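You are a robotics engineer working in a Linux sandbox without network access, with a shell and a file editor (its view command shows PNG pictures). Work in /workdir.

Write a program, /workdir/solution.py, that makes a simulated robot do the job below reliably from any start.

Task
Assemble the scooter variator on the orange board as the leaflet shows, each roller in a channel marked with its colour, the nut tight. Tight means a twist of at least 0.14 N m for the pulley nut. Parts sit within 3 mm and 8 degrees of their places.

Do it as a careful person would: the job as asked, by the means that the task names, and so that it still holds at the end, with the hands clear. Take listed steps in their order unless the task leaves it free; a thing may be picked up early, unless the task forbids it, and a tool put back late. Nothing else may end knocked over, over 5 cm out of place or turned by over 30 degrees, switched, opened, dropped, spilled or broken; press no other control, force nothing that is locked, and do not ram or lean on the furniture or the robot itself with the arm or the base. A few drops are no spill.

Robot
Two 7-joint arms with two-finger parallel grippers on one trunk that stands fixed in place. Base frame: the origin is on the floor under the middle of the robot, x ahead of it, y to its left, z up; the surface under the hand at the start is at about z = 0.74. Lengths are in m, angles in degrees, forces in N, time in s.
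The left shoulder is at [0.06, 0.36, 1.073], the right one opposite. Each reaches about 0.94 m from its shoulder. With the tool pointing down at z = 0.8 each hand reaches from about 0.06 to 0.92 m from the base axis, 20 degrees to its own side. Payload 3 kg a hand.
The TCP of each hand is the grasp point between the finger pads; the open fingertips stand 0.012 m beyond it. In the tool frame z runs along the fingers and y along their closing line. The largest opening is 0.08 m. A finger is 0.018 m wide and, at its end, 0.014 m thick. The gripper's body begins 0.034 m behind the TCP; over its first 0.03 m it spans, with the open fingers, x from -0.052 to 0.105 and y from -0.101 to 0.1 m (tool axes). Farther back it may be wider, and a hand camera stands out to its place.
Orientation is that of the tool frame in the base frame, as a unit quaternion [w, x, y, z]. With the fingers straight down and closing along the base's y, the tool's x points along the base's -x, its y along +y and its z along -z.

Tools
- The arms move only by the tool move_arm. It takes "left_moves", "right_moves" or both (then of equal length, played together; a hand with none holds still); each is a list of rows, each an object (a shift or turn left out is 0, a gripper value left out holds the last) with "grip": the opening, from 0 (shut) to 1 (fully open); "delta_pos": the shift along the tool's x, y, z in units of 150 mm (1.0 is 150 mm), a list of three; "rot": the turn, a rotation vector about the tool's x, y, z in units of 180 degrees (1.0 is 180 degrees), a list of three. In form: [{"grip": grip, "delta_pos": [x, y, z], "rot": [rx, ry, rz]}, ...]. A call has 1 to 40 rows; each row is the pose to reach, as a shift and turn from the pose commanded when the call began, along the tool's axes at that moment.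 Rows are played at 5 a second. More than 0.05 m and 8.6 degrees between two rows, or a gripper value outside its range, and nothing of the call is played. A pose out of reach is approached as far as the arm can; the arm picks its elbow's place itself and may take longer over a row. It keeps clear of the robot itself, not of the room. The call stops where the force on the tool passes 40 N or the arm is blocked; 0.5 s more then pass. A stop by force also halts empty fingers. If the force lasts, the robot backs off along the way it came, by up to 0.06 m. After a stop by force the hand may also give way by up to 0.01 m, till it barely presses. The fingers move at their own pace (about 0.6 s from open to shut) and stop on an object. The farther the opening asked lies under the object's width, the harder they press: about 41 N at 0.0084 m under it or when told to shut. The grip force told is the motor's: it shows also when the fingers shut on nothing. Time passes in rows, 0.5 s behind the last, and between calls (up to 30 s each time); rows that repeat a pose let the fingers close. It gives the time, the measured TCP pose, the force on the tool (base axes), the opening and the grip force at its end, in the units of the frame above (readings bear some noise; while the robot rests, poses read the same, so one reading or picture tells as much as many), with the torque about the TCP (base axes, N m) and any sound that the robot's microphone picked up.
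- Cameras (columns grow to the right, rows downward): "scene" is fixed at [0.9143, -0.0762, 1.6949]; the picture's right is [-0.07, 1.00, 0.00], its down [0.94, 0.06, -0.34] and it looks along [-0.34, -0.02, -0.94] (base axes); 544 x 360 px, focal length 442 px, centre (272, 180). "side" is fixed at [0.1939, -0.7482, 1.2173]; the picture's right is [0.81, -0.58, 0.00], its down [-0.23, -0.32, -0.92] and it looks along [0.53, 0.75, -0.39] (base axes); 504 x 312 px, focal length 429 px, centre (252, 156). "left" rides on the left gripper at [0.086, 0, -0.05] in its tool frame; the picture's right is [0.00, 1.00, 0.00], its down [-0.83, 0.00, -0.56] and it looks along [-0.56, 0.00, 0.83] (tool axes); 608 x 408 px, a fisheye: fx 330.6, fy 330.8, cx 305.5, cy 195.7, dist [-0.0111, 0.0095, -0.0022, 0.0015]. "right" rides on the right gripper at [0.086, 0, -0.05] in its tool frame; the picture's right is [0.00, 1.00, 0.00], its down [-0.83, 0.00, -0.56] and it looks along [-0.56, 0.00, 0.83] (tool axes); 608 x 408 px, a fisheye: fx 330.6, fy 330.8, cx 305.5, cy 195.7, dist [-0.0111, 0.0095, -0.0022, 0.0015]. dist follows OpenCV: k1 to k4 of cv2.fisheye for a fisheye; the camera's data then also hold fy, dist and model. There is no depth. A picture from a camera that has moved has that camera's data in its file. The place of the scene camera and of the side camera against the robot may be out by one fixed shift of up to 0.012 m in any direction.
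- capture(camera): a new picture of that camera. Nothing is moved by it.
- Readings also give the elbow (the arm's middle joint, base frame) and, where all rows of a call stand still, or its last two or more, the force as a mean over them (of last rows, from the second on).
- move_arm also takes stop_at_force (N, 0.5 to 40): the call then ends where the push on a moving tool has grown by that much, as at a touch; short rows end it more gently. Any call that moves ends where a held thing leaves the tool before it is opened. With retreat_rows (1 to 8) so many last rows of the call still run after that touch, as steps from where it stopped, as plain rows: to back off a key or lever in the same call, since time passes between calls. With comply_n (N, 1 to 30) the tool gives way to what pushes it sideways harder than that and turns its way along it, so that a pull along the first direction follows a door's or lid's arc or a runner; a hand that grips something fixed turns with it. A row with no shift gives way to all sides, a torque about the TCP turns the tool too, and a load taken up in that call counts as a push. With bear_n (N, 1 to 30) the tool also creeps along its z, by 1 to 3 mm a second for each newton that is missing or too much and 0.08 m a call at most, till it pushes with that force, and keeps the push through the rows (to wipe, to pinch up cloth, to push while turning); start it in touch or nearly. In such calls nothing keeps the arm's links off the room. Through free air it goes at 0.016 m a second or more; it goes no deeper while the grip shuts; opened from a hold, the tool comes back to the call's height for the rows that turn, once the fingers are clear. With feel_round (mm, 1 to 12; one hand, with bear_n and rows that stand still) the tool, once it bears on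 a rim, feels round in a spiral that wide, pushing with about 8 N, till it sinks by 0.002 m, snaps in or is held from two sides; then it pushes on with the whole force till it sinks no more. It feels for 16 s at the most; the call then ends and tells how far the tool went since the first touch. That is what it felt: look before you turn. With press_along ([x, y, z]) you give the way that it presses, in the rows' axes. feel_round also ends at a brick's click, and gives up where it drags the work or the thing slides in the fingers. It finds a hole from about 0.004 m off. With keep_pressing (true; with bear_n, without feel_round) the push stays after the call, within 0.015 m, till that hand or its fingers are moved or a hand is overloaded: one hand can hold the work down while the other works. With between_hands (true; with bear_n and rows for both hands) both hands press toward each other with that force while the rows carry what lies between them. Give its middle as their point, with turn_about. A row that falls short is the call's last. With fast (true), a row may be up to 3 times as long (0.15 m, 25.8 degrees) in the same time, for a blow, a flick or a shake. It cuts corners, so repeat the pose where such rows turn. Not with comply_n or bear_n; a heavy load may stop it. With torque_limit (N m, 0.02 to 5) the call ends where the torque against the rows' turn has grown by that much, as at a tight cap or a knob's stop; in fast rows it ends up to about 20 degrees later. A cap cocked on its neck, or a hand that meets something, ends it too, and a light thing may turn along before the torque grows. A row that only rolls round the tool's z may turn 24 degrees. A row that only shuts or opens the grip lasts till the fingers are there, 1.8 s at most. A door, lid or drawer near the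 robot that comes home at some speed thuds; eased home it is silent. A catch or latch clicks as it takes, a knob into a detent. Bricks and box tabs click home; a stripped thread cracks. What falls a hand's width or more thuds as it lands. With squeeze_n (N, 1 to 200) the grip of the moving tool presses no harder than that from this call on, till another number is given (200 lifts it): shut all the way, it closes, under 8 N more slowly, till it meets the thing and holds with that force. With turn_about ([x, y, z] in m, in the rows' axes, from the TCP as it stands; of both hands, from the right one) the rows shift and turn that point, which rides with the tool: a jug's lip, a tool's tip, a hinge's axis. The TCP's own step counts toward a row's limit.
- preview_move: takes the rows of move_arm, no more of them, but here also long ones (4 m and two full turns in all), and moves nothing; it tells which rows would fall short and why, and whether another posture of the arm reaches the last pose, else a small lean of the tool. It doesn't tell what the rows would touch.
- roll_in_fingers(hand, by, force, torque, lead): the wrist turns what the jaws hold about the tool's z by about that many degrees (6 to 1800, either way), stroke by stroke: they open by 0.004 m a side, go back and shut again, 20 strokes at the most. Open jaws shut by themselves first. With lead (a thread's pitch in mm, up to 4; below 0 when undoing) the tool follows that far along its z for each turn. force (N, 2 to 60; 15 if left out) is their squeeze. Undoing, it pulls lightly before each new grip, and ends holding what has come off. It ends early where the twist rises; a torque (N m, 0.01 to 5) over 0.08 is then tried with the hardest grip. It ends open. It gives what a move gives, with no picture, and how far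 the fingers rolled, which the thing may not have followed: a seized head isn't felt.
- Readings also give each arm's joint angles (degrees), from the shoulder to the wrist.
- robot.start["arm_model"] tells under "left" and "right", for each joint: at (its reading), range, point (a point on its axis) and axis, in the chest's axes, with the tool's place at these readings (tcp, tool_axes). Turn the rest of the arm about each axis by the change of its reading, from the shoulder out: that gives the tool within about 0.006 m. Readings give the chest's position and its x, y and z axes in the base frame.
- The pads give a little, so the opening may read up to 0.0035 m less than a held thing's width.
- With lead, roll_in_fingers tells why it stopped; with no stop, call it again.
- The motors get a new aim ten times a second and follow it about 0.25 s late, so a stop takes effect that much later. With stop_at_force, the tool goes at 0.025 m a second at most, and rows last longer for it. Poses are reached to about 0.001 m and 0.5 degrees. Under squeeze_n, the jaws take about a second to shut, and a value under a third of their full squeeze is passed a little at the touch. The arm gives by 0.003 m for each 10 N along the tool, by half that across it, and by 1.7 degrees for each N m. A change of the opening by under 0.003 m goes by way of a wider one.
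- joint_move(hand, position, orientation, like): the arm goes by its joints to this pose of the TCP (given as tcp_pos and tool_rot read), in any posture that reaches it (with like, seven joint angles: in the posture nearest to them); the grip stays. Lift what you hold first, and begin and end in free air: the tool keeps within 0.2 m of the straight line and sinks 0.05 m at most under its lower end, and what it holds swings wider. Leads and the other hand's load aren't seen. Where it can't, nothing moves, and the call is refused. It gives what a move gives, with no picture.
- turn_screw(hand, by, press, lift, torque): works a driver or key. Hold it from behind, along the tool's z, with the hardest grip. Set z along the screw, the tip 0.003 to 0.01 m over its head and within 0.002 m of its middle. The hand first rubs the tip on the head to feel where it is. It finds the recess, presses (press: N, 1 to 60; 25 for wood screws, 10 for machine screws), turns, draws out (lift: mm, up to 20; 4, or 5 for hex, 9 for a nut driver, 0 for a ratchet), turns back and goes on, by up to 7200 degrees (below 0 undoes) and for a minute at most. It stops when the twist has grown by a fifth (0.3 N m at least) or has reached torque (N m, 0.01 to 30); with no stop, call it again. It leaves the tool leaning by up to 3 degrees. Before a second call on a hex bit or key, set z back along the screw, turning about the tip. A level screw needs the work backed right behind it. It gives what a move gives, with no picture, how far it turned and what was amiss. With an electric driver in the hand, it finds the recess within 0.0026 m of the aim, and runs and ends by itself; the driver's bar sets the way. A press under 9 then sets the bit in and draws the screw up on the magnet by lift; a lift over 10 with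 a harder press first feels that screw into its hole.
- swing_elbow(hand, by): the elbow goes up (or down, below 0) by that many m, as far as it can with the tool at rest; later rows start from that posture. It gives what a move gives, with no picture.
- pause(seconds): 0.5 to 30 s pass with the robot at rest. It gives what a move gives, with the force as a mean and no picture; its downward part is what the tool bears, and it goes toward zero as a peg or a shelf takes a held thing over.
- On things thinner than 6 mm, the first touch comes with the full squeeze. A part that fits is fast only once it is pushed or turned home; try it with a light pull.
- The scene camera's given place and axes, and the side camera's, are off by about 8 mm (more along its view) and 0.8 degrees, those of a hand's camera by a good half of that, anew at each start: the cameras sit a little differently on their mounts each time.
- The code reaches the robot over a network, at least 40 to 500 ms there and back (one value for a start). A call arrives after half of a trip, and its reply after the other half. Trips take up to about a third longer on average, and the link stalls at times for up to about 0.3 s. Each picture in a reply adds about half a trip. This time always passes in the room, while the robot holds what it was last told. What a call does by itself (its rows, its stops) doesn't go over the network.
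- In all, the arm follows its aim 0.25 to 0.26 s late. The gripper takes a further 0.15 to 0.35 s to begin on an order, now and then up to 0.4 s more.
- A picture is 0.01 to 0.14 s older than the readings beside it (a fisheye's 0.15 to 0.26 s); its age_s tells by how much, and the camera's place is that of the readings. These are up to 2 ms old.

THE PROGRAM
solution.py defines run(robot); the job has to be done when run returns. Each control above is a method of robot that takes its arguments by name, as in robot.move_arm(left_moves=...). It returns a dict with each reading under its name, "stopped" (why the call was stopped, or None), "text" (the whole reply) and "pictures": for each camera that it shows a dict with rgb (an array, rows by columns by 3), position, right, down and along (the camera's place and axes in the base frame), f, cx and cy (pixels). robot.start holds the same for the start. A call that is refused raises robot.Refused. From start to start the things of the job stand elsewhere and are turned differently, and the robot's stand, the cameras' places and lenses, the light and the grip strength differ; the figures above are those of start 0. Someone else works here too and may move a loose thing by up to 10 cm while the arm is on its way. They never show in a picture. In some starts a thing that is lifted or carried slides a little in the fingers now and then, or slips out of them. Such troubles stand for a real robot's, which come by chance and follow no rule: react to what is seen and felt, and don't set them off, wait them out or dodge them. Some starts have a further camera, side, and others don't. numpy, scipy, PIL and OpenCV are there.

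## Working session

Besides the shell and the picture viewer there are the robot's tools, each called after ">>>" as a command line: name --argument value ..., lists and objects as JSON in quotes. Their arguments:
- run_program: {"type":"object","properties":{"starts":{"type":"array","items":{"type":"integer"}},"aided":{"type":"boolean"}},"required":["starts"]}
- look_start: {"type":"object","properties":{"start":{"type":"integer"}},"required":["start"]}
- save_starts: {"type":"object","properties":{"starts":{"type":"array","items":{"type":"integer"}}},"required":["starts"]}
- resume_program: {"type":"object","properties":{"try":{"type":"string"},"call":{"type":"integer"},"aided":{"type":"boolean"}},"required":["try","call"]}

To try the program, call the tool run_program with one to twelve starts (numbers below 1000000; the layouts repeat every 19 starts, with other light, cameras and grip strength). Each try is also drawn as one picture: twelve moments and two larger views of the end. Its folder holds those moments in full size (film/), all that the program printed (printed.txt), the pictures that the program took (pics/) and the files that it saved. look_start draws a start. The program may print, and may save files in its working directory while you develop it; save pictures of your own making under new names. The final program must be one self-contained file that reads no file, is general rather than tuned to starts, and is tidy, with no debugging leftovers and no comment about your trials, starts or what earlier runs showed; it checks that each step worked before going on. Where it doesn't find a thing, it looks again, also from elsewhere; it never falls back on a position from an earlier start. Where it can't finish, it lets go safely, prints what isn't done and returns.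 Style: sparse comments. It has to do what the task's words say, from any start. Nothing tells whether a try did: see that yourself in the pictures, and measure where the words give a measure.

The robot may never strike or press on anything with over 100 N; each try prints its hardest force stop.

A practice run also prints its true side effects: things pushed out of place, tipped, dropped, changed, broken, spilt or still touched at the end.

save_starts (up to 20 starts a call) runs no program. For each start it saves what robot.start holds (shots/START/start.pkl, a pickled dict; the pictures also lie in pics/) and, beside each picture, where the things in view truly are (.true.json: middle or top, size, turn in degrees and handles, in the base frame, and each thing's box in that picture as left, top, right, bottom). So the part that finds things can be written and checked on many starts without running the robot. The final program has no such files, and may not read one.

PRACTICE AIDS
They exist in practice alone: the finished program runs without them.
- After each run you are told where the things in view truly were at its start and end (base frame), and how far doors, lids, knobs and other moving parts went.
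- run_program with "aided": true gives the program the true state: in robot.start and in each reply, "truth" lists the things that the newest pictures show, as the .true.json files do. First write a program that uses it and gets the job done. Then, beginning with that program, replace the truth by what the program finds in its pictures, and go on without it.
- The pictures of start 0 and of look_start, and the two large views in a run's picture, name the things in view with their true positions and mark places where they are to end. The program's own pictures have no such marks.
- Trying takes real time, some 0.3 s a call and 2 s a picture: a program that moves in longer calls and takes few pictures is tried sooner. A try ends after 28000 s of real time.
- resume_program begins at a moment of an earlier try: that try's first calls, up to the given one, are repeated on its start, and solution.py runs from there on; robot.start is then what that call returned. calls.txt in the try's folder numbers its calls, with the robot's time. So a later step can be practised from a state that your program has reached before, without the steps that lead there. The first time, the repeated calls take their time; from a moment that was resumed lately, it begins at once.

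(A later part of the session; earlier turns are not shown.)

```bash
cd /workdir/dev; cat src/1_*.py src/2_*.py src/3_*.py
```

```text
"""Assembles a scooter variator: rollers, sleeve, slide guides, ramp plate, washer and nut.

Every part is found in the hand cameras' pictures by fitting its edges, and is checked in the
fingers and again in its seat. Poses are 4 x 4 matrices in metres; shapes are drawn in millimetres.
"""
from collections import Counter
from contextlib import suppress
from functools import cached_property, lru_cache
from itertools import islice, product

import cv2
import numpy as np
from scipy import ndimage
from scipy.spatial.transform import Rotation

MM = 0.001
X, Y, Z = EYE = np.eye(3)
TABLE = 0.74
BOARD_TOP = TABLE + 0.012


def unit(v):
    return v / np.maximum(np.linalg.norm(v, axis=-1, keepdims=True), 1e-12)


def rotation(vector):
    return cv2.Rodrigues(np.array(vector, float))[0]


def rotation_vector(R):
    return cv2.Rodrigues(np.array(R, float))[0].ravel()


def turn(axis, degrees):
    return rotation(np.asarray(axis) * np.radians(degrees))


def frame(R=EYE, p=(0, 0, 0)):
    T = np.eye(4)
    T[:3, :3], T[:3, 3] = R, p
    return T


def shifted(T, by):
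    return frame(T[:3, :3], T[:3, 3] + by)


def inverse(T):
    return frame(T[:3, :3].T, -T[:3, :3].T @ T[:3, 3])


def apply(T, points):
    return points @ T[:3, :3].T + T[:3, 3]


def distance(A, B):
    return np.linalg.norm(A[:3, 3] - B[:3, 3])


def dot(a, b):
    return (a * b).sum(-1)


def angle(a, b):
    return np.degrees(np.arccos(np.clip(dot(unit(a), unit(b)), -1, 1)))


def twist_between(A, B):
    """The angle of the rotation from one pose to the other."""
    return np.degrees(np.arccos(np.clip(((A[:3, :3] * B[:3, :3]).sum() - 1) / 2, -1, 1)))


def bearing(a, b, axis):
    """The angle from a to b about the axis."""
    return np.degrees(np.arctan2(dot(np.cross(a, b), axis), dot(a, b)))


def swing(a, b):
    """The smallest rotation that takes direction a to direction b."""
    return turn(unit(np.cross(a, b)), angle(a, b))


def grid(*axes):
    return np.stack(np.meshgrid(*axes, indexing="ij"), -1).reshape(-1, len(axes))


def span(low, high, step):
    return np.linspace(low, high, int(np.ceil((high - low) / step)) + 1)


# ---------------------------------------------------------------- shapes

class Tube:
    def __init__(self, inner, outer, bottom, top):
        self.inner, self.outer, self.bottom, self.top = inner * MM, outer * MM, bottom * MM, top * MM

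    def blocks(self, points, eye, grow):
        (x, y, z), (dx, dy, dz) = points.T, (eye - points).T + 1e-13
        a, b = (self.bottom - grow - z) / dz, (self.top + grow - z) / dz
        near, far = np.maximum(np.minimum(a, b), 0), np.minimum(np.maximum(a, b), 1)
        closest = np.minimum(np.maximum(-(x * dx + y * dy) / (dx * dx + dy * dy), near), far)
        least, first, last = (np.hypot(x + dx * t, y + dy * t) for t in (closest, near, far))
        return (near < far) & (least < self.outer + grow) & (np.maximum(first, last) > self.inner - grow)

    def cloud(self, step):
        rings = [(r, z) for r in span(self.inner, self.outer, step) for z in (self.bottom, self.top)]
        rings += [(self.outer, z) for z in span(self.bottom, self.top, step)]
        angles = [span(0, 2 * np.pi, step / max(r, step)) for r, _ in rings]
        return np.vstack([np.c_[r * np.cos(a), r * np.sin(a), np.full(len(a), z)]
                          for (r, z), a in zip(rings, angles)])


class Box:
    def __init__(self, xs, ys, zs, yaw=0):
        self.low, self.high = np.sort(np.array([xs, ys, zs], float), axis=1).T * MM
        self.R = turn(Z, yaw)

    def blocks(self, points, eye, grow):
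        p, d = self.R.T @ points.T, self.R.T @ (eye - points).T + 1e-13
        a, b = (self.low[:, None] - grow - p) / d, (self.high[:, None] + grow - p) / d
        return np.minimum(a, b).max(0, initial=0) < np.maximum(a, b).min(0, initial=1)

    def cloud(self, step):
        axes = [span(low, high, step) for low, high in zip(self.low, self.high)]
        faces = [grid(*[a[[0, -1]] if i == k else a for i, a in enumerate(axes)]) for k in range(3)]
        return np.vstack(faces) @ self.R.T


class Rider:
    """A shape that rides on another one and hides some of it."""

    def __init__(self, shape, pose):
        self.shape, self.pose = shape, pose

    def blocks(self, points, eye, grow):
        return self.shape.hides(self.pose, points, eye, grow)

    def cloud(self, step):
        return apply(self.pose, np.vstack([solid.cloud(step) for solid in self.shape.solids]))


def line(a, b, step=2.5):
    """Edge samples as rows of (point, tangent)."""
    a, b = np.array(a, float), np.array(b, float)
    n = max(2, round(np.linalg.norm(b - a) / step))
    s = (np.arange(n)[:, None] + 0.75) / (n + 0.5)
    return np.hstack([(a + (b - a) * s) * MM, np.tile(unit(b - a), (n, 1))])


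def circle(r, z, step=2.5):
    a = np.linspace(0, 2 * np.pi, round(2 * np.pi * r / step), endpoint=False)
    return np.c_[r * MM * np.cos(a), r * MM * np.sin(a), np.full(len(a), z * MM), -np.sin(a), np.cos(a), 0 * a]


def polygon(corners, z, step=2.5):
    return np.vstack([line((*a, z), (*b, z), step) for a, b in zip(corners, corners[1:] + corners[:1])])


def prism(corners, bottom, top):
    uprights = [line((*c, bottom), (*c, top)) for c in corners]
    return np.vstack([polygon(corners, bottom), polygon(corners, top)] + uprights)


def placed(edges, T):
    return np.hstack([apply(T, edges[:, :3]), edges[:, 3:] @ T[:3, :3].T])


def around(edges, yaws):
    return np.vstack([placed(np.vstack(edges), frame(turn(Z, yaw))) for yaw in yaws])


class Shape:
    """Solids for sight lines and clearance, sharp edges, and barrels (radius, bottom, top) for outlines."""

    def __init__(self, solids, edges=(np.zeros((0, 6)),), barrels=()):
        self.solids, self.edges, self.barrels = solids, np.vstack(edges), barrels

    @cached_property
    def cloud(self):
        return np.vstack([s.cloud(1.2 * MM) for s in self.solids]).astype(np.float32)

    @cached_property
    def sparse_cloud(self):
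        return np.vstack([s.cloud(4 * MM) for s in self.solids])

    @cached_property
    def radius(self):
        return np.linalg.norm(self.sparse_cloud, axis=1).max()

    @cached_property
    def spheres(self):
        """The middles and radii of spheres that hold the solids."""
        corners = np.array([(cloud.min(0), cloud.max(0)) for cloud in (s.cloud(4 * MM) for s in self.solids)])
        return corners.mean(1), np.linalg.norm(corners[:, 1] - corners[:, 0], axis=1) / 2 + MM

    def hides(self, pose, points, eye, grow):
        back = inverse(pose)
        points, eye = apply(back, points), apply(back, eye)
        middles, radii = self.spheres
        sight = unit(points[0] - eye)
        aside = [np.linalg.norm(rays - np.outer(rays @ sight, sight), axis=1) for rays in (points - eye, middles - eye)]
        hidden = np.zeros(len(points), bool)
        for k in np.nonzero(aside[1] < radii + aside[0].max())[0]:
            hidden |= self.solids[k].blocks(points, eye, grow)
        return hidden

    def outline(self, pose, eye):
        """The edges that the shape itself leaves in sight of the eye, in the base frame."""
        local = apply(inverse(pose), eye)
        edges = [self.edges]
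        for r, bottom, top in self.barrels:
            if np.hypot(*local[:2]) > 2 * r * MM:
                for side in (1, -1):
                    a = np.arctan2(local[1], local[0]) + side * np.arccos(r * MM / np.hypot(*local[:2]))
                    x, y = r * np.cos(a), r * np.sin(a)
                    edges.append(line((x, y, bottom), (x, y, top), max(2.5, (top - bottom) / 10)))
        edges = placed(np.vstack(edges), pose)
        return edges[~self.hides(pose, edges[:, :3], eye, -0.15 * MM)]


def ring(inner, outer, half):
    edges = [circle(r, z) for r in (inner, outer) for z in (-half, half)]
    return Shape([Tube(inner, outer, -half, half)], edges, [(outer, -half, half)])


def roller_shape():
    edges = [circle(r, side * z) for r, z in ((3.6, 9), (8, 9), (11.1, 8.6)) for side in (1, -1)]
    return Shape([Tube(3.6, 11.5, -8, 8), Tube(3.6, 10.6, -9, 9)], edges, [(11.5, -8, 8)])


THIRDS = (0, 120, 240)
SIXTHS = range(30, 390, 60)
MARK = frame(turn(Y, -37.6), (53 * MM, 0, 63.3 * MM))
SHAFT_TOP = 104 * MM
STAND = Shape([Box((-60, 60), (-67.5, 67.5), (0, 16))])
DRUM = Tube(0, 64.9, 45, 60)


def pulley_shape():
    """The origin is under the middle of the stand, and x points to the rib that is square to it."""
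    channel = [placed(circle(4.6, 0), MARK)]
    rib = [line((43, -7.2, 73), (43, 7.2, 73), 4), line((52, 0, 90), (64, 0, 90), 4)]
    for s in (1, -1):
        channel += [line((20, s * 10.2, 60), (48, s * 10.2, 60), 4), line((50, s * 10.2, 61), (61, s * 10.2, 69.3), 4)]
        rib += [line((44, s * 7.2, 72), (64, s * 7.2, 72), 4)]
        rib += [line((r, s * 2.1, 73), (r, s * 2.1, 87), 4) for r in (51, 64)]
    edges = [circle(64.9, 70, 4), circle(61.9, 70, 4), circle(19, 62, 4), circle(13.3, 62, 4), circle(5.3, 104, 3),
             circle(64.9, 45, 8), around(channel, SIXTHS), around(rib, THIRDS),
             polygon([(60, 67.5), (-60, 67.5), (-60, -67.5), (60, -67.5)], 16, 8)]
    solids = STAND.solids + [DRUM, Tube(61.9, 64.9, 60, 70), Tube(13.3, 19, 60, 62),
                             Tube(0, 6.9, 60, 102.5), Tube(0, 5.3, 102.5, 104)]
    for yaw in THIRDS:
        solids += [Box((43, 64), (-7.2, 7.2), (60, 71.5), yaw), Box((43, 44), (-7.2, 7.2), (71.5, 74.3), yaw),
                   Box((51, 64), (-2.1, 2.1), (71.5, 89), yaw)]
    return Shape(solids, edges, [(6.9, 64, 100)])


def guide_shape():
    """The slot opens toward +x."""
    corners = [(-6.6, -7.2), (6.6, -7.2), (6.6, -2.7), (-0.9, -2.7), (-0.9, 2.7), (6.6, 2.7), (6.6, 7.2), (-6.6, 7.2)]
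    solids = [Box((-6.6, -0.9), (-7.2, 7.2), (-7.5, 7.5))]
    solids += [Box((-6.6, 6.6), (s * 2.7, s * 7.2), (-7.5, 7.5)) for s in (1, -1)]
    return Shape(solids, [prism(corners, -7.5, 7.5)])


def plate_shape():
    """The origin is in the middle of the underside, and x points to a notch."""
    rim = circle(58.5, 3, 4)
    notch = [line((43.9, -7.8, 3), (43.9, 7.8, 3), 2)] + [line((43.9, y, 3), (55.5, y, 3), 2) for y in (-7.8, 7.8)]
    edges = [rim[np.abs((bearing(X, rim[:, :3], Z) + 60) % 120 - 60) > 11], around(notch, THIRDS), circle(14.7, 13), circle(7.3, 13)]
    return Shape([Tube(7.3, 58.5, 0, 3), Tube(7.3, 14.7, 3, 13)], edges, [(14.7, 4, 12)])


def nut_shape():
    """x points to a corner."""
    corners = [(10.85 * np.cos(a), 10.85 * np.sin(a)) for a in np.arange(6) * np.pi / 3]
    return Shape([Tube(7.05, 9.5, -5.4, 5.4)] + [Box((7.05, 9.4), (-5.4, 5.4), (-5.4, 5.4), yaw) for yaw in SIXTHS],
                 [prism(corners, -5.4, 5.4), circle(7.05, 5.4), circle(7.05, -5.4)])


def board_shape():
    """The origin is in the middle of the top face, the long side runs along y; with its pegs, rails and cradles."""
    solids = [Box((-90, -80), (-130, -120), (0, 14)), Box((-89, -81), (-254, -246), (0, 5)),
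              Box((-104, -66), (-194.5, -185.5), (0, 9))]
    solids += [Box((3, 87), (y - 3, y + 3), (0, 9)) for y in (-200, -150)]
    solids += [Box((x + s - 2.5, x + s + 2.5), (y - 11, y + 11), (0, 3)) for x, y in CRADLES for s in (-10, 10)]
    return Shape(solids, [polygon(BOARD_CORNERS, 0, 8)])


def leaflet_shape():
    """The origin is in the middle of the foot; z runs up the sheet, which leans back."""
    rules = [line((0, -210, z), (0, 210, z), 10) for z in (8, 102, 189, 276, 308)]
    rules += [line((0, y, z), (0, y, 276), 8) for y, z in ((-210, 8), (-101, 102), (0, 16), (101, 102), (210, 8))]
    return Shape([Box((0, 3), (-210, 210), (0, 308))], rules)


BOARD_CORNERS = [(135, 290), (-135, 290), (-135, -290), (135, -290)]
CRADLES = list(product((-70, 0), (129, 187, 245)))
HOLDERS = np.array([(x, y, 11) for x, y in CRADLES + [(-85, -190)]]) * MM
PULLEY, GUIDE, PLATE, NUT, BOARD = pulley_shape(), guide_shape(), plate_shape(), nut_shape(), board_shape()
LEAFLET, ROLLER, SLEEVE, WASHER = leaflet_shape(), roller_shape(), ring(7.9, 12, 22), ring(7.7, 14.4, 1.5)


def fingers(gap):
    half = gap / MM / 2
    return Shape([box for s in (1, -1) for box in (
        Box((-9, 9), (s * half, s * (half + 14)), (-7, 12)),
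        Box((-10, 10), (s * half, s * (half + 20)), (-18, -7)),
        Box((-10.5, 10.5), (s * (half + 4), s * (half + 27)), (-36, -18)))])


class Body:
    def __init__(self, shape, pose):
        self.shape, self.pose = shape, pose

    @property
    def place(self):
        return self.pose[:3, 3]


# ---------------------------------------------------------------- pictures

NOMINAL_MOUNT = frame(np.array([[0, -0.8269, -0.5624], [1, 0, 0], [0, -0.5624, 0.8269]]), (0.086, 0, -0.05))
BINS = 8
LOOSE = np.array([0.01, 0.01, 0.01, 0.3, 0.3, 0.3])


class View:
    """A hand camera's picture. Its mount is shared with the arm, so a later calibration holds for it too."""

    def __init__(self, picture, tool, gap, mount):
        self.rgb = np.ascontiguousarray(picture["rgb"][..., :3])
        self.focal = np.array([picture["f"], picture.get("fy", picture["f"])])
        self.centre = np.array([picture["cx"], picture["cy"]])
        self.dist = picture.get("dist")
        self.size = np.array(self.rgb.shape[1::-1])
        self.tool, self.mount = tool, mount
        self.fingers = Body(fingers(gap), tool)

    @property
    def camera(self):
        return self.tool @ self.mount

    @property
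    def eye(self):
        return self.camera[:3, 3]

    def pixels(self, local):
        r = np.hypot(local[..., 0], local[..., 1]) + 1e-12
        theta = np.arctan2(r, local[..., 2])
        if self.dist is None:
            bent = np.tan(np.minimum(theta, 1.5))
        else:
            bent = theta * np.polyval([*self.dist[::-1], 1], np.minimum(theta * theta, 2))
        return local[..., :2] * (bent / r)[..., None] * self.focal + self.centre

    def project(self, points):
        return self.pixels(apply(inverse(self.camera), points))

    def sees(self, points, others=(), border=4):
        uv = self.project(points)
        seen = ((uv > border) & (uv < self.size - 1 - border)).all(1)
        if seen.any():
            eye = self.eye
            seen &= ~self.fingers.shape.hides(self.tool, points, eye, 0.6 * MM)
            middle = points.mean(0)
            extent = np.linalg.norm(points - middle, axis=1).max()
            aside = np.cross(np.reshape([body.place for body in others], (-1, 3)) - eye, unit(middle - eye))
            for body, apart in zip(others, np.linalg.norm(aside, axis=1)):
                if apart < body.shape.radius + extent:
                    seen &= ~body.shape.hides(body.pose, points, eye, -0.3 * MM)
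        return seen

    def sample(self, uv, image=None):
        uv = np.asarray(uv, np.float32)
        return cv2.remap(self.rgb if image is None else image, uv[..., 0], uv[..., 1], cv2.INTER_LINEAR,
                         borderMode=cv2.BORDER_REPLICATE)

    def colours(self, points):
        return self.sample(self.project(points)[None])[0].astype(float)
< truncated lines 381-468 >
....append(weight)
        if not slopes:
            return Fit(pose)
        J, offset, weight = np.vstack(slopes), np.concatenate(offsets), np.concatenate(weights)
        step = np.zeros(6)
        for scale in (width, width / 2, width / 3, width / 3):
            w = weight / (1 + ((offset - J @ step) / scale) ** 2) ** 2
            step = np.linalg.solve((J.T * w) @ J + np.diag(spread ** -2), (J.T * w) @ offset - x / spread ** 2)
        x += step
        pose = frame(rotation(axes @ step[3:]) @ pose[:3, :3], start[:3, 3] + axes @ x[:3])
        fit = Fit(pose, np.mean(weight * np.exp(-0.5 * ((offset - J @ step) / 0.8) ** 2)), len(offset))
    return fit


def scan(shape, poses, shifts, views, others=(), keep=3, thin=1):
    """Tries each pose at each shift and returns the few that meet the most edges."""
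    poses = list(poses)
    scores = np.zeros((len(poses), len(shifts)), np.float32)
    for view in views:
        place = poses[0][:3, 3]
        moves = np.round(view.project(place + shifts) - view.project(place)).astype(np.int32)
        moves = moves[:, 1] * view.size[0] + moves[:, 0]
        outlines = [shape.outline(pose, view.eye)[::thin] for pose in poses]
        owner = np.repeat(np.arange(len(poses)), [len(o) for o in outlines])
        edges = np.vstack(outlines)
        seen = view.sees(edges[:, :3], others)
        if not seen.any():
            continue
        uv, normal = view.normals(edges[seen])
        bins = np.round(np.arctan2(normal[:, 1], normal[:, 0]) / np.pi * BINS).astype(np.int32) % BINS
        uv = np.round(uv).astype(np.int32)
        index = (bins * view.size[1] + uv[:, 1]) * view.size[0] + uv[:, 0]
        for k in range(len(poses)):
            mine = index[owner[seen] == k]
            scores[k] += view.responses.take(mine[:, None] + moves, mode="clip").sum(0) / 255 - 0.25 * len(mine)
    order = np.argsort(-scores.max(1))[:keep]
    return [shifted(poses[k], shifts[scores[k].argmax()]) for k in order]


def best_fit(shape, poses, views, others=(), **options):
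    return max((refine(shape, pose, views, others, **options) for pose in poses), key=lambda fit: fit.evidence)


class Sheet:
    """A level grid over the table, to lay pictures out on."""

    def __init__(self, low, high, step):
        self.low, self.step = np.array(low, float), step
        self.xs, self.ys = (np.arange(a, b, step) for a, b in zip(low, high))
        self.shape = len(self.xs), len(self.ys)

    def pixels(self, view, z, others=()):
        uv = view.project(grid(self.xs, self.ys, [z])).reshape(*self.shape, 2)
        return uv, (view.sample(uv, view.mask(others)) > 250).astype(np.float32)

    def peaks(self, values, apart, count):
        size = 2 * round(apart / self.step) + 1
        rows, columns = np.nonzero((values == cv2.dilate(values, np.ones((size, size)))) & (values > 0))
        order = np.argsort(-values[rows, columns])[:count]
        return [(np.array([self.xs[i], self.ys[j]]), values[i, j]) for i, j in zip(rows[order], columns[order])]


WORKSPACE = np.array([(0.28, -0.6), (0.98, 0.6)])


def find_discs(views, radius, z, count, area=WORKSPACE):
    """The likeliest middles of level circles of that radius at that height."""
    sheet = Sheet(*area, 2 * MM)
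    n = round(radius / sheet.step) + 5
    u, v = np.mgrid[-n:n + 1, -n:n + 1].astype(np.float32)
    band = np.exp(-0.5 * ((np.hypot(u, v) - radius / sheet.step) / 1.5) ** 2)
    phase = 2 * np.arctan2(v, u)
    total, cover = np.zeros(sheet.shape, np.float32), 3
    for view in views:
        uv, seen = sheet.pixels(view, z)
        image = view.sample(uv, cv2.GaussianBlur(view.rgb, (0, 0), 0.8)).astype(np.float32)
        level = cv2.blur(image.max(2), (5, 5))[..., None] + 25
        gu, gv = (cv2.Sobel(image, cv2.CV_32F, *d, scale=1 / 8) / level for d in ((0, 1), (1, 0)))
        weight = cv2.erode(seen, np.ones((3, 3))) / ((gu * gu + gv * gv).sum(2) + 0.05 ** 2)
        total += cv2.filter2D((gu * gu - gv * gv).sum(2) * weight, -1, band * np.cos(phase))
        total += cv2.filter2D(2 * (gu * gv).sum(2) * weight, -1, band * np.sin(phase))
        cover += cv2.filter2D(seen, -1, band / band.sum())
    return [np.append(xy, z) for xy, _ in sheet.peaks(total / cover, 0.02, count)]


def nearby(place, reach):
    return np.array([place[:2] - reach, place[:2] + reach])


def inside(area, place):
    return ((area[0] < place[:2]) & (place[:2] < area[1])).all()


def clearest(views, place, count, others=()):
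    """The views that show a place best, from different sides if it can be."""
    probes = place + np.vstack([EYE, -EYE[:2]]) * 8 * MM
    costs = {view: np.linalg.norm(view.eye - place) for view in views if view.sees(probes, others, border=10).mean() > 0.7}
    chosen = []
    while costs and len(chosen) < count:
        chosen.append(min(costs, key=costs.get))
        costs = {view: cost + 0.006 * max(25 - angle(view.eye - place, chosen[-1].eye - place), 0)
                 for view, cost in costs.items() if view is not chosen[-1]}
    return chosen


def level_shifts(reach, step, heights=(0,)):
    return grid(span(-reach, reach, step), span(-reach, reach, step), heights)


def climb(shape, fit, views, others=(), enough=0.62, tries=25):
    """Shakes a poor fit loose from the wrong edges."""
    dice = np.random.default_rng(0)
    for _ in range(tries):
        if fit.quality > enough:
            break
        jolt = frame(rotation(dice.normal(0, 0.06, 3)), dice.normal(0, 0.02 * shape.radius, 3))
        middle = frame(p=shape.edges[:, :3].mean(0))
        start = fit.pose @ middle @ jolt @ inverse(middle)
        start = shifted(start, unit(views[0].eye - start[:3, 3]) * dice.normal(0, 0.05 * shape.radius))
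        trial = refine(shape, start, views, others, widths=(6, 4, 3, 2, 1.5))
        if trial.evidence > fit.evidence:
            fit = max(trial, refine(shape, trial.pose, views, others), key=lambda f: f.evidence)
    return fit


def find_pulley(views, area=WORKSPACE, shape=PULLEY, others=()):
    best = Fit(np.eye(4))
    for rim in find_discs(views, 63.5 * MM, BOARD_TOP + 68 * MM, 3, area):
        near = clearest(views, rim, 2, others) or views[-2:]
        poses = [frame(turn(Z, yaw), rim - 68 * MM * Z) for yaw in range(0, 120, 5)]
        starts = scan(shape, poses, level_shifts(8 * MM, 2 * MM, (-6 * MM, 2 * MM)), near, others, keep=3, thin=2)
        fit = best_fit(shape, starts, near, others, widths=(8, 6, 4, 3, 2, 1.5), spread=LOOSE * 2)
        for tries in (12, 20):
            sixths = [fit.pose @ frame(turn(Z, yaw)) for yaw in range(0, 360, 60)]
            fit = climb(shape, best_fit(shape, sixths, near, others, widths=(2, 1.5)), near, others, tries=tries)
        if fit.count > 100 and fit.quality > best.quality:
            best = fit
        if best.quality > 0.5:
            break
    return best


def calibrate(mount, views, poses):
    """Corrects the camera's mount so that the pulley, as fitted in each view alone, stands in one place.

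    Also returns the pulley's pose, the largest error that remains (pixels), and how far a pixel's error moves the pulley.
    """
    marks = np.vstack([circle(60, 66, 60)[:, :3], [[0, 0, 0.1], [0, 0, 0.05]]])
    seen = [view.project(apply(pose, marks)) for view, pose in zip(views, poses)]
    pose = poses[-1]

    def nudged(T, x):
        return T @ frame(rotation(x[3:]), x[:3])

    def errors(x):
        points = apply(nudged(pose, x[6:]), marks)
        cameras = [view.tool @ nudged(mount, x[:6]) for view in views]
        return np.concatenate([(v.pixels(apply(inverse(c), points)) - uv).ravel() for v, c, uv in zip(views, cameras, seen)])

    x = np.zeros(12)
    for _ in range(6):
        e = errors(x)
        J = np.stack([(errors(x + 1e-5 * d) - e) / 1e-5 for d in np.eye(12)], 1)
        covariance = np.linalg.inv(J.T @ J + 100 * np.diag([1] * 6 + [0] * 6))
        x -= covariance @ J.T @ e
    return nudged(mount, x[:6]), nudged(pose, x[6:]), np.abs(errors(x)).max(), np.sqrt(np.trace(covariance[6:9, 6:9]))


# ---------------------------------------------------------------- room

FLOOR_PLAN = Sheet((0.1, -0.8), (1.2, 0.8), 1 * MM)
HAND = [Box((-22, 22), (-101, 101), (-60, -34)), Box((-32, 32), (-103, 103), (-150, -60)),
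        Box((-52, -32), (-19, 19), (-85, -45)), Box((32, 105), (-15, 15), (-100, -45)), Tube(0, 65, -280, -110)]
HAND_CLOUD = np.vstack([solid.cloud(step * MM) for solid, step in zip(HAND, (8, 12, 8, 8, 16))])
NEAR_HAND = np.vstack([solid.cloud(0.012) for solid in HAND[:4] + fingers(0.025).solids[2::3]] + [HAND[4].cloud(0.03)])
PADS = np.vstack([Box((-9, 9), (s * 0.01, s * 14), (-7, 12)).cloud(5 * MM) for s in (1, -1)])


@lru_cache(maxsize=None)
def finger_cloud(gap_mm):
    return np.vstack([solid.cloud(2.5 * MM) for solid in fingers(gap_mm * MM).solids])


def cells(points):
    index = np.round((points[..., :2] - FLOOR_PLAN.low) / FLOOR_PLAN.step).astype(np.int32)
    return np.clip(index[..., 0], 0, FLOOR_PLAN.shape[0] - 1), np.clip(index[..., 1], 0, FLOOR_PLAN.shape[1] - 1)


class Terrain:
    """The height of whatever stands on the table. With a floor, the hand also keeps over things not yet seen."""

    def __init__(self, ground, bodies, floor=0.0):
        self.heights, self.floor = ground.copy(), floor
        for body in bodies:
            points = apply(body.pose, body.shape.cloud)
            np.maximum.at(self.heights, cells(points), points[:, 2].astype(np.float32))
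        self.widened = {}

    def under(self, points, margin):
        """The highest thing within margin (mm) of each point."""
        if margin not in self.widened:
            size = 2 * margin + 1
            outline = cv2.MORPH_ELLIPSE if 1 < margin < 6 else cv2.MORPH_RECT
            self.widened[margin] = cv2.dilate(self.heights, cv2.getStructuringElement(outline, (size, size)))
        return self.widened[margin][cells(points)]

    def room(self, points, margin):
        return (points[:, 2] - self.under(points, margin)).min()

    def clearance(self, tool, gap, margin, load=None):
        """How far the hand, with what it holds, could sink before it met something."""
        tips, body = apply(tool, finger_cloud(round(gap / MM))), apply(tool, HAND_CLOUD)
        rooms = [self.room(tips, margin), self.room(body, margin + 5) - 4 * MM, tips[:, 2].min() - self.floor]
        if load is not None:
            rooms.append(self.room(apply(tool @ load.pose, load.shape.sparse_cloud), margin + 1))
        return min(rooms)

    def shades(self, place, eye):
        """Whether something stands between the place and the eye."""
        start = np.append(place[:2], max(place[2] + 8 * MM, self.under(place, 3) - 8 * MM))
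        ray = start + unit(eye - start) * np.arange(0.015, np.linalg.norm(eye - start), 0.002)[:, None]
        return self.room(ray, 3) < 0


class Space:
    """The distance from the terrain of any point near a place; it is negative inside."""

    def __init__(self, terrain, place):
        self.step, self.low = 2.5 * MM, np.array([*place[:2] - 0.17, TABLE - 0.011])
        xs, ys, zs = (low + np.arange(n) * self.step for low, n in zip(self.low, (137, 137, 90)))
        solid = terrain.under(grid(xs, ys), 0).reshape(len(xs), len(ys), 1) > zs
        self.field = (ndimage.distance_transform_edt(~solid) - ndimage.distance_transform_edt(solid) + solid - 0.5) * self.step

    def room(self, clouds):
        return np.array([ndimage.map_coordinates(self.field, ((cloud - self.low) / self.step).T, order=1, mode="nearest").min()
                         for cloud in clouds])


def stereo_points(left, right):
    """The points that two views from side by side show."""
    across = unit(right.eye - left.eye)
    down = unit(np.cross(left.camera[:3, 2], across))
    focal, widest = 220, 112
    v, u = np.mgrid[-180:200, -330 - widest:330]
    rays = np.dstack([u / focal, v / focal, np.ones(u.shape)]) @ np.array([across, down, np.cross(across, down)])
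    images, masks = [], []
    for view in (left, right):
        uv = view.pixels(rays @ view.camera[:3, :3])
        images.append(view.sample(uv, cv2.GaussianBlur(view.rgb, (0, 0), 0.8)))
        masks.append(cv2.erode(view.sample(uv, view.mask()), np.ones((9, 9))) > 250)
    matcher = cv2.StereoSGBM_create(16, widest - 16, 5, P1=600, P2=4800, disp12MaxDiff=1, uniquenessRatio=12,
                                    speckleWindowSize=300, speckleRange=1, mode=cv2.STEREO_SGBM_MODE_HH)
    disparity = matcher.compute(*images) / 16
    match = np.clip(np.arange(u.shape[1]) - disparity.astype(int), 0, u.shape[1] - 1)
    good = (disparity > 17) & masks[0] & np.take_along_axis(masks[1], match, 1)
    return left.eye + rays[good] * (np.linalg.norm(right.eye - left.eye) * focal / disparity[good, None])


def background(pairs, pulley, leaflet=None):
    """The heights of the bulky things on the table, the pulley left out."""
    coarse = 4
    shape = -(-np.array(FLOOR_PLAN.shape) // coarse)
    heights = np.zeros(shape, np.float32)
    for pair in pairs:
        points = stereo_points(*pair)
        keep = (np.abs(points[:, 2] - TABLE - 0.14) < 0.16) & (np.linalg.norm(points - pair[0].eye, axis=1) < 0.55)
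        keep &= (np.linalg.norm(points[:, :2] - pulley[:2, 3], axis=1) > 0.085) | (points[:, 2] > pulley[2, 3] + 0.12)
        if leaflet is not None:
            behind, aside, _ = apply(inverse(leaflet), points).T
            keep &= (behind < -0.03) | (np.abs(aside) > 0.255)
        index, z = np.ravel_multi_index([i // coarse for i in cells(points[keep])], shape), points[keep, 2]
        count, total, squares = (np.bincount(index, w, shape.prod()).reshape(shape) for w in (None, z, z * z))
        top = (total + np.sqrt(np.abs(squares * count - total ** 2))) / np.maximum(count, 1)
        heights = np.maximum(heights, cv2.medianBlur((top * (count > 2)).astype(np.float32), 3))
    for operation, size in ((cv2.MORPH_CLOSE, 3), (cv2.MORPH_OPEN, 7), (cv2.MORPH_CLOSE, 7)):
        heights = cv2.morphologyEx(heights, operation, cv2.getStructuringElement(cv2.MORPH_ELLIPSE, (size, size)))
    heights[heights < TABLE + 0.032] = TABLE
    return np.kron(heights, np.ones((coarse, coarse), np.float32))[:FLOOR_PLAN.shape[0], :FLOOR_PLAN.shape[1]]


def off_board(board, points):
    """How far the points lie outside the board's outline."""
    return (np.abs(apply(inverse(board), points)[..., :2]) - np.array(BOARD_CORNERS[0]) * MM).max(-1)


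def fixtures(board, leaflet):
    """The heights of the table, the board and the leaflet."""
    points = grid(FLOOR_PLAN.xs, FLOOR_PLAN.ys, [TABLE])
    heights = np.where(off_board(board, points) < 0, BOARD_TOP, TABLE)
    if leaflet is not None:
        behind, aside, _ = apply(inverse(leaflet), points).T
        slope = np.minimum(behind / -leaflet[2, 0], 0.27) * (np.abs(aside) < 0.211) * (behind < 0.18)
        heights = np.maximum(heights, TABLE + slope)
    return heights.reshape(FLOOR_PLAN.shape).astype(np.float32)
```

```bash
cd /workdir/dev; sed -n 58,155p src/2_*.py; cat src/4_*.py
```

```text
        return cv2.remap(self.rgb if image is None else image, uv[..., 0], uv[..., 1], cv2.INTER_LINEAR,
                         borderMode=cv2.BORDER_REPLICATE)

    def colours(self, points):
        return self.sample(self.project(points)[None])[0].astype(float)

    def mask(self, bodies=()):
        """The pixels that show neither the fingers nor those bodies."""
        mask = np.full(self.rgb.shape[:2], 255, np.uint8)
        for body in [self.fingers, *bodies]:
            for solid in body.shape.solids:
                points = (solid.cloud(0.02)[:, None] + grid(*[(-2 * MM, 2 * MM)] * 3)).reshape(-1, 3)
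                uv = np.clip(self.project(apply(body.pose, points)), -2000, 2000)
                cv2.fillConvexPoly(mask, cv2.convexHull(uv.astype(np.int32)), 0)
        mask[[0, -1]] = mask[:, [0, -1]] = 0
        return mask

    @cached_property
    def responses(self):
        """For each of BINS directions, how clearly an edge with that normal passes near each pixel."""
        image = cv2.GaussianBlur(self.rgb.astype(np.float32), (0, 0), 0.7)
        level = cv2.blur(image.max(2), (5, 5))[..., None] + 25
        gx, gy = (cv2.Sobel(image, cv2.CV_32F, *d, scale=1 / 8) / level for d in ((1, 0), (0, 1)))
        xx, xy, yy = (gx * gx).sum(2), (gx * gy).sum(2), (gy * gy).sum(2)
        strength = np.sqrt(xx + yy) + 1e-6
        crest = np.clip(3 * strength / cv2.dilate(strength, np.ones((3, 3))) - 1.7, 0, 1)
        weight = crest / (strength + 0.04) / strength
        maps = []
        for a in np.arange(BINS) * 2 * np.pi / BINS:
            agreement = np.maximum((xx - yy) * np.cos(a) + 2 * xy * np.sin(a) - 0.4 * strength ** 2, 0) / 0.6
            response = cv2.dilate((255 * agreement * weight).astype(np.uint8), np.ones((3, 3)))
            maps.append(cv2.GaussianBlur(response, (0, 0), 0.8))
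        return np.array(maps)

    def normals(self, edges):
        uv = self.project(edges[:, :3])
        along = unit(self.project(edges[:, :3] + edges[:, 3:] * 1e-4) - uv)
        return uv, np.c_[-along[:, 1], along[:, 0]]

    def edge_offsets(self, uv, normal, width):
        """How far along each normal the picture has an edge, in pixels, and how clear it is (0 to 1)."""
        steps = np.arange(-width - 1.5, width + 1.51, 0.5)
        path = uv[:, None] + steps[:, None] * normal[:, None]
        along = np.c_[normal[:, 1], -normal[:, 0]][:, None]
        image = self.rgb.astype(np.float32)
        left, middle, right = (self.sample(path + k * along, image) for k in (-1, 0, 1))
        profile = (left + middle + right) / 3
        level = (profile[:, 3:] + profile[:, :-3]).max(2) / 2 + 25
        slope = np.linalg.norm(profile[:, 3:] - profile[:, :-3], axis=2) / 1.5
        sideways = np.linalg.norm((right - left)[:, 2:-1] + (right - left)[:, 1:-2], axis=2) / 4
        clear = np.maximum(slope - sideways, 0) / level
        clear = (clear ** 2 / (clear ** 2 + 0.03 ** 2))[:, 1:-1]
        steps = (steps[3:] + steps[:-3])[1:-1] / 2
        before, here, after = slope[:, :-2], slope[:, 1:-1], slope[:, 2:]
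        merit = (here >= before) * (here >= after) * clear * np.exp(-0.5 * (steps / width) ** 2)
        best = np.arange(len(uv)), merit.argmax(1)
        bend = np.minimum(before[best] - 2 * here[best] + after[best], -1e-6)
        offset = steps[best[1]] + np.clip(0.25 * (before[best] - after[best]) / bend, -0.25, 0.25)
        return offset, clear[best] * (merit[best] > 0)


class Fit:
    """A pose, the share of its visible edges that the pictures show, and how many edge samples were visible."""

    def __init__(self, pose, quality=0.0, count=0):
        self.pose, self.quality, self.count = pose, quality, count

    @property
    def evidence(self):
        return (self.quality - 0.3) * self.count


def visible_edges(shape, pose, view, others):
    edges = shape.outline(pose, view.eye)
    edges = edges[np.abs((unit(edges[:, :3] - view.eye) * edges[:, 3:]).sum(1)) < 0.95]
    return edges[view.sees(edges[:, :3], others)] if len(edges) else edges


def refine(shape, start, views, others=(), widths=(4, 2.5, 1.5, 1.5), spread=LOOSE, axes=EYE):
    """Moves the shape onto the pictures' edges; spread says how far it may stray from start, along the axes."""
    x, pose, fit = np.zeros(6), start, Fit(start)
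    for width in widths:
        slopes, offsets, weights = [], [], []
        for view in views:
            edges = visible_edges(shape, pose, view, others)
            if len(edges) < 4:
                continue
            uv, normal = view.normals(edges)
            offset, weight = view.edge_offsets(uv, normal, width)
            pull = np.stack([((view.project(edges[:, :3] + 1e-4 * a) - uv) * normal).sum(1) for a in axes.T], 1) / 1e-4
            slopes.append(np.hstack([pull, np.cross((edges[:, :3] - pose[:3, 3]) @ axes, pull)]))
            offsets.append(offset)
            weights.append(weight)
        if not slopes:
            return Fit(pose)
        J, offset, weight = np.vstack(slopes), np.concatenate(offsets), np.concatenate(weights)
        step = np.zeros(6)
        for scale in (width, width / 2, width / 3, width / 3):


# ---------------------------------------------------------------- arms

DOWN = np.diag([-1.0, 1.0, -1.0])
OPEN = 0.08
UPPER_ARM, FOREARM, LONGEST_STRETCH = 0.3266, 0.3928, 0.708
WIDEST_TWIST = 140
TIGHT = 0.21


class Trouble(Exception):
    """A step didn't go as planned and may be tried again; place is where things need another look."""

    def __init__(self, message, place=None):
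        super().__init__(message)
        self.place = place


class Stuck(Exception):
    """The job can't go on."""


def attitude(yaw, tilt=0):
    """The fingers point down; a positive tilt raises the camera's side of the hand."""
    return turn(Z, yaw) @ DOWN @ turn(Y, tilt)


def lean(poses):
    return angle(poses[..., :3, 2], -Z)


def from_quaternion(q):
    w, v = q[0], np.array(q[1:], float)
    return rotation(unit(v) * 2 * np.arctan2(np.linalg.norm(v), w))


def between(a, b, share):
    spin = rotation_vector(b[:3, :3] @ a[:3, :3].T)
    return frame(rotation(spin * share) @ a[:3, :3], a[:3, 3] + (b - a)[:3, 3] * share)


def steps_between(a, b, length):
    """Poses from a to b, one for each row; the rows are short where they sink toward the things on the table."""
    sinking = min(a[2, 3], TABLE + 0.17) - b[2, 3]
    if sinking > MM and a[2, 3] > TABLE + 0.19:
        middle = between(a, b, 1 - sinking / (a - b)[2, 3])
        return steps_between(a, middle, length) + steps_between(middle, b, length)
    n = max(1, int(np.ceil(max(distance(a, b) / length, twist_between(a, b) / 8, sinking / 0.008) - 1e-3)))
    return [between(a, b, s) for s in np.arange(1, n + 1) / n]


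class Arm:
    def __init__(self, robot, side):
        self.robot, self.side = robot, side
        self.sign = 1 if side == "left" else -1
        self.reading = robot.start
        first_joint = np.array(robot.start["arm_model"][side]["point"][0])
        self.shoulder = robot.start["chest position"] + first_joint @ np.array(robot.start["chest axes"])
        self.rest = frame(DOWN, (0.44, self.sign * 0.48, 1.07))
        self.mount = NOMINAL_MOUNT.copy()
        self.calibrated = False
        self.aim = self.pose
        self.load = None
        self.regrip = False
        self.failures = []

    @property
    def pose(self):
        return frame(from_quaternion(self.reading[self.side + "_tool_rot"]), self.reading[self.side + "_tcp_pos"])

    @property
    def gap(self):
        return self.reading[self.side + "_finger_gap"]

    @property
    def cramped(self):
        """Whether the elbow has wandered far from its place over the arm."""
        return abs(self.reading[self.side + "_joint angles"][2]) > 35

    def straighten(self):
        try:
            self.reading = self.robot.joint_move(hand=self.side, position=self.rest[:3, 3].tolist(),
                                                 orientation=[0, 0, 1, 0], like=[-17, -25, 0, 145, 0, 60, 0])
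        except self.robot.Refused:
            self.reading = self.robot.swing_elbow(hand=self.side, by=0.3)
        self.aim = self.pose

    def heading(self, places):
        return np.degrees(np.arctan2(places[..., 1] - self.shoulder[1], places[..., 0] - self.shoulder[0]))

    def twist(self, poses):
        """How far the wrist is turned from the middle of its range."""
        yaw = np.degrees(np.arctan2(-poses[..., 1, 0] - poses[..., 0, 1], poses[..., 1, 1] - poses[..., 0, 0]))
        return (yaw - self.heading(poses[..., :3, 3]) + 45 * self.sign + 180) % 360 - 180

    def twisted(self, place, twist, axis=-Z):
        return frame(swing(-Z, axis) @ attitude(self.heading(place) + twist - 45 * self.sign), place)

    def posture(self, poses):
        """With the elbow over the arm: the wrist's place from the shoulder, the forearm's line, and the wrist's hinge."""
        z = poses[..., :3, 2]
        offset = poses[..., :3, 3] - 0.207 * z - self.shoulder
        hinge = unit(np.cross(Z, offset))
        for _ in range(3):
            centre = offset - 0.088 * unit(np.cross(z, hinge))
            stretch = np.linalg.norm(centre, axis=-1, keepdims=True)
            cosine = (stretch ** 2 + FOREARM ** 2 - UPPER_ARM ** 2) / (2 * stretch * FOREARM)
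            dip = np.arccos(np.clip(cosine, -1, 1)) + 0.21
            side = unit(np.cross(Z, centre))
            forearm = (np.cos(dip) * centre + np.sin(dip) * np.cross(side, centre)) / stretch
            hinge = unit(np.cross(forearm, z))
            hinge *= np.sign(dot(hinge, side))[..., None]
        return centre, forearm, hinge

    def wrist(self, poses):
        """How far the wrist is from the shoulder, and its three joints' angles."""
        x, z = poses[..., :3, 0], poses[..., :3, 2]
        centre, forearm, hinge = self.posture(poses)
        return (np.linalg.norm(centre, axis=-1), bearing(unit(np.cross(Z, centre)), hinge, forearm),
                bearing(forearm, z, hinge), (bearing(np.cross(hinge, z), x, -z) + 45 * self.sign + 180) % 360 - 180)

    def headroom(self, poses, terrain):
        """How far the wrist and the forearm could sink before they met something."""
        centre, forearm, hinge = self.posture(poses)
        points = np.array([self.shoulder + centre - back * forearm + aside * hinge
                           for back, aside in product((0, 0.07, 0.14, 0.21), (-0.08, 0, 0.08))])
        return (points[..., 2] - terrain.under(points, 45)).min(0) - 0.065

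    def strain(self, poses):
        """A cost for each pose that grows toward the arm's limits, and is infinite beyond them."""
        stretch, roll, bend, twist = self.wrist(poses)
        roll, twist = np.abs(roll), np.maximum(np.abs(twist), np.abs(self.twist(poses)) - 15)
        cost = (lean(poses) / 25) ** 2 + np.maximum(stretch - 0.67, 0) / 0.02 + np.maximum(twist - 110, 0) / 30
        cost += np.maximum(15 - bend, 0) / 15 + np.maximum(roll - 35, 0) / 20
        for failed in self.failures:
            cost += 8 * np.exp(-(((poses - failed)[..., :3, :] / (0.5, 0.5, 0.5, 0.07)) ** 2).sum((-1, -2)))
        beyond = (stretch > LONGEST_STRETCH) | (stretch < 0.25) | (twist > WIDEST_TWIST) | (bend < -18) | (roll > 70)
        return np.where(beyond, np.inf, cost)

    def sweep(self, start, end):
        """Poses from start to end, turning the way that the wrist can go."""
        twists = self.twist(np.array([start, end]))
        n = int(max(distance(start, end) / 0.03, abs(twists[1] - twists[0]) / 7, angle(start[:3, 2], end[:3, 2]) / 7)) + 1
        blends = [start + (end - start) * s for s in np.arange(n + 1) / n]
        return [self.twisted(T[:3, 3], twist, T[:3, 2]) for T, twist in zip(blends, np.linspace(*twists, n + 1))]

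    def rows(self, poses):
        local = [inverse(self.aim) @ pose for pose in poses]
        return [{"delta_pos": (T[:3, 3] / 0.15).tolist(), "rot": (rotation_vector(T[:3, :3]) / np.pi).tolist()}
                for T in local]

    def call(self, control, **arguments):
        try:
            self.reading = getattr(self.robot, control)(**arguments)
        except self.robot.Refused as refusal:
            raise Trouble(f"the {self.side} arm refused a move: {refusal}")
        if self.load and self.gap < 4 * MM:
            name, self.load, self.aim = self.load.kind.name, None, self.pose
            raise Trouble(f"the {name} slipped out of the fingers", self.aim[:3, 3])
        return self.reading["stopped"]

    def follow(self, poses, step=0.045, gap=None, settle=0, **options):
        """Goes through the poses, and returns why it was stopped, if it was."""
        path = [p for a, b in zip([self.aim] + poses, poses) for p in steps_between(a, b, step)]
        path += path[-1:] * settle
        while path:
            count = next((k for k, p in enumerate(path[:40]) if twist_between(p, self.aim) > 160), 40)
            batch, path = path[:count], path[count:]
            rows = self.rows(batch)
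            if gap is not None:
                rows = [dict(row, grip=float(np.clip(gap / OPEN, 0, 1))) for row in rows]
            stopped = self.call("move_arm", **{self.side + "_moves": rows}, **options)
            here, there = self.pose, batch[-1]
            self.aim = frame((there if twist_between(here, there) < 0.8 else here)[:3, :3],
                             (here if stopped or distance(here, there) > 2.5 * MM else there)[:3, 3])
            if stopped or not options and (distance(here, there) > 0.01 or twist_between(here, there) > 3):
                return stopped or "out of reach"
        return None

    def go(self, poses, **options):
        stopped = self.follow(poses, **options)
        if stopped:
            self.failures.append(poses[-1])
            raise Trouble(f"the {self.side} arm was stopped: {stopped}", None if stopped == "out of reach" else self.aim[:3, 3])

    def slide(self, by, **options):
        return self.follow([shifted(self.aim, by)], **options)

    def align(self, target, within):
        """Creeps onto the target, till the error along each of its axes is within so many mm."""
        for gain in (1, 0.7, 0.6, 0.6, 0.5, 0.5, 0.5, 0.5):
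            here = self.pose
            shift = (target - here)[:3, 3]
            spin = rotation_vector(target[:3, :3] @ here[:3, :3].T)
            if (np.abs(shift @ target[:3, :3]) < np.array(within) * MM).all() and np.linalg.norm(spin) < 0.006:
                return
            self.go([frame(rotation(spin * gain) @ self.aim[:3, :3], self.aim[:3, 3] + shift * gain)], stop_at_force=8)
        if distance(self.pose, target) > 2.5 * MM or twist_between(self.pose, target) > 1.5:
            self.failures.append(target)
            raise Trouble(f"the {self.side} arm doesn't get to its place")

    def grip(self, gap):
        self.follow([self.aim], gap=gap, settle=2)

    def roll(self, degrees, lead):
        """Turns the nut between the fingers; returns how far they rolled and whether it got tight."""
        stopped = self.call("roll_in_fingers", hand=self.side, by=degrees, lead=float(lead), force=20, torque=TIGHT)
        self.aim = self.pose
        return self.reading.get("fingers rolled", 0), "torque asked" in str(stopped)

    def look(self):
        self.call("pause", seconds=0.5)
        picture = self.robot.capture(camera=self.side)["pictures"][self.side]
        return View(picture, self.pose, self.gap, self.mount)
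```

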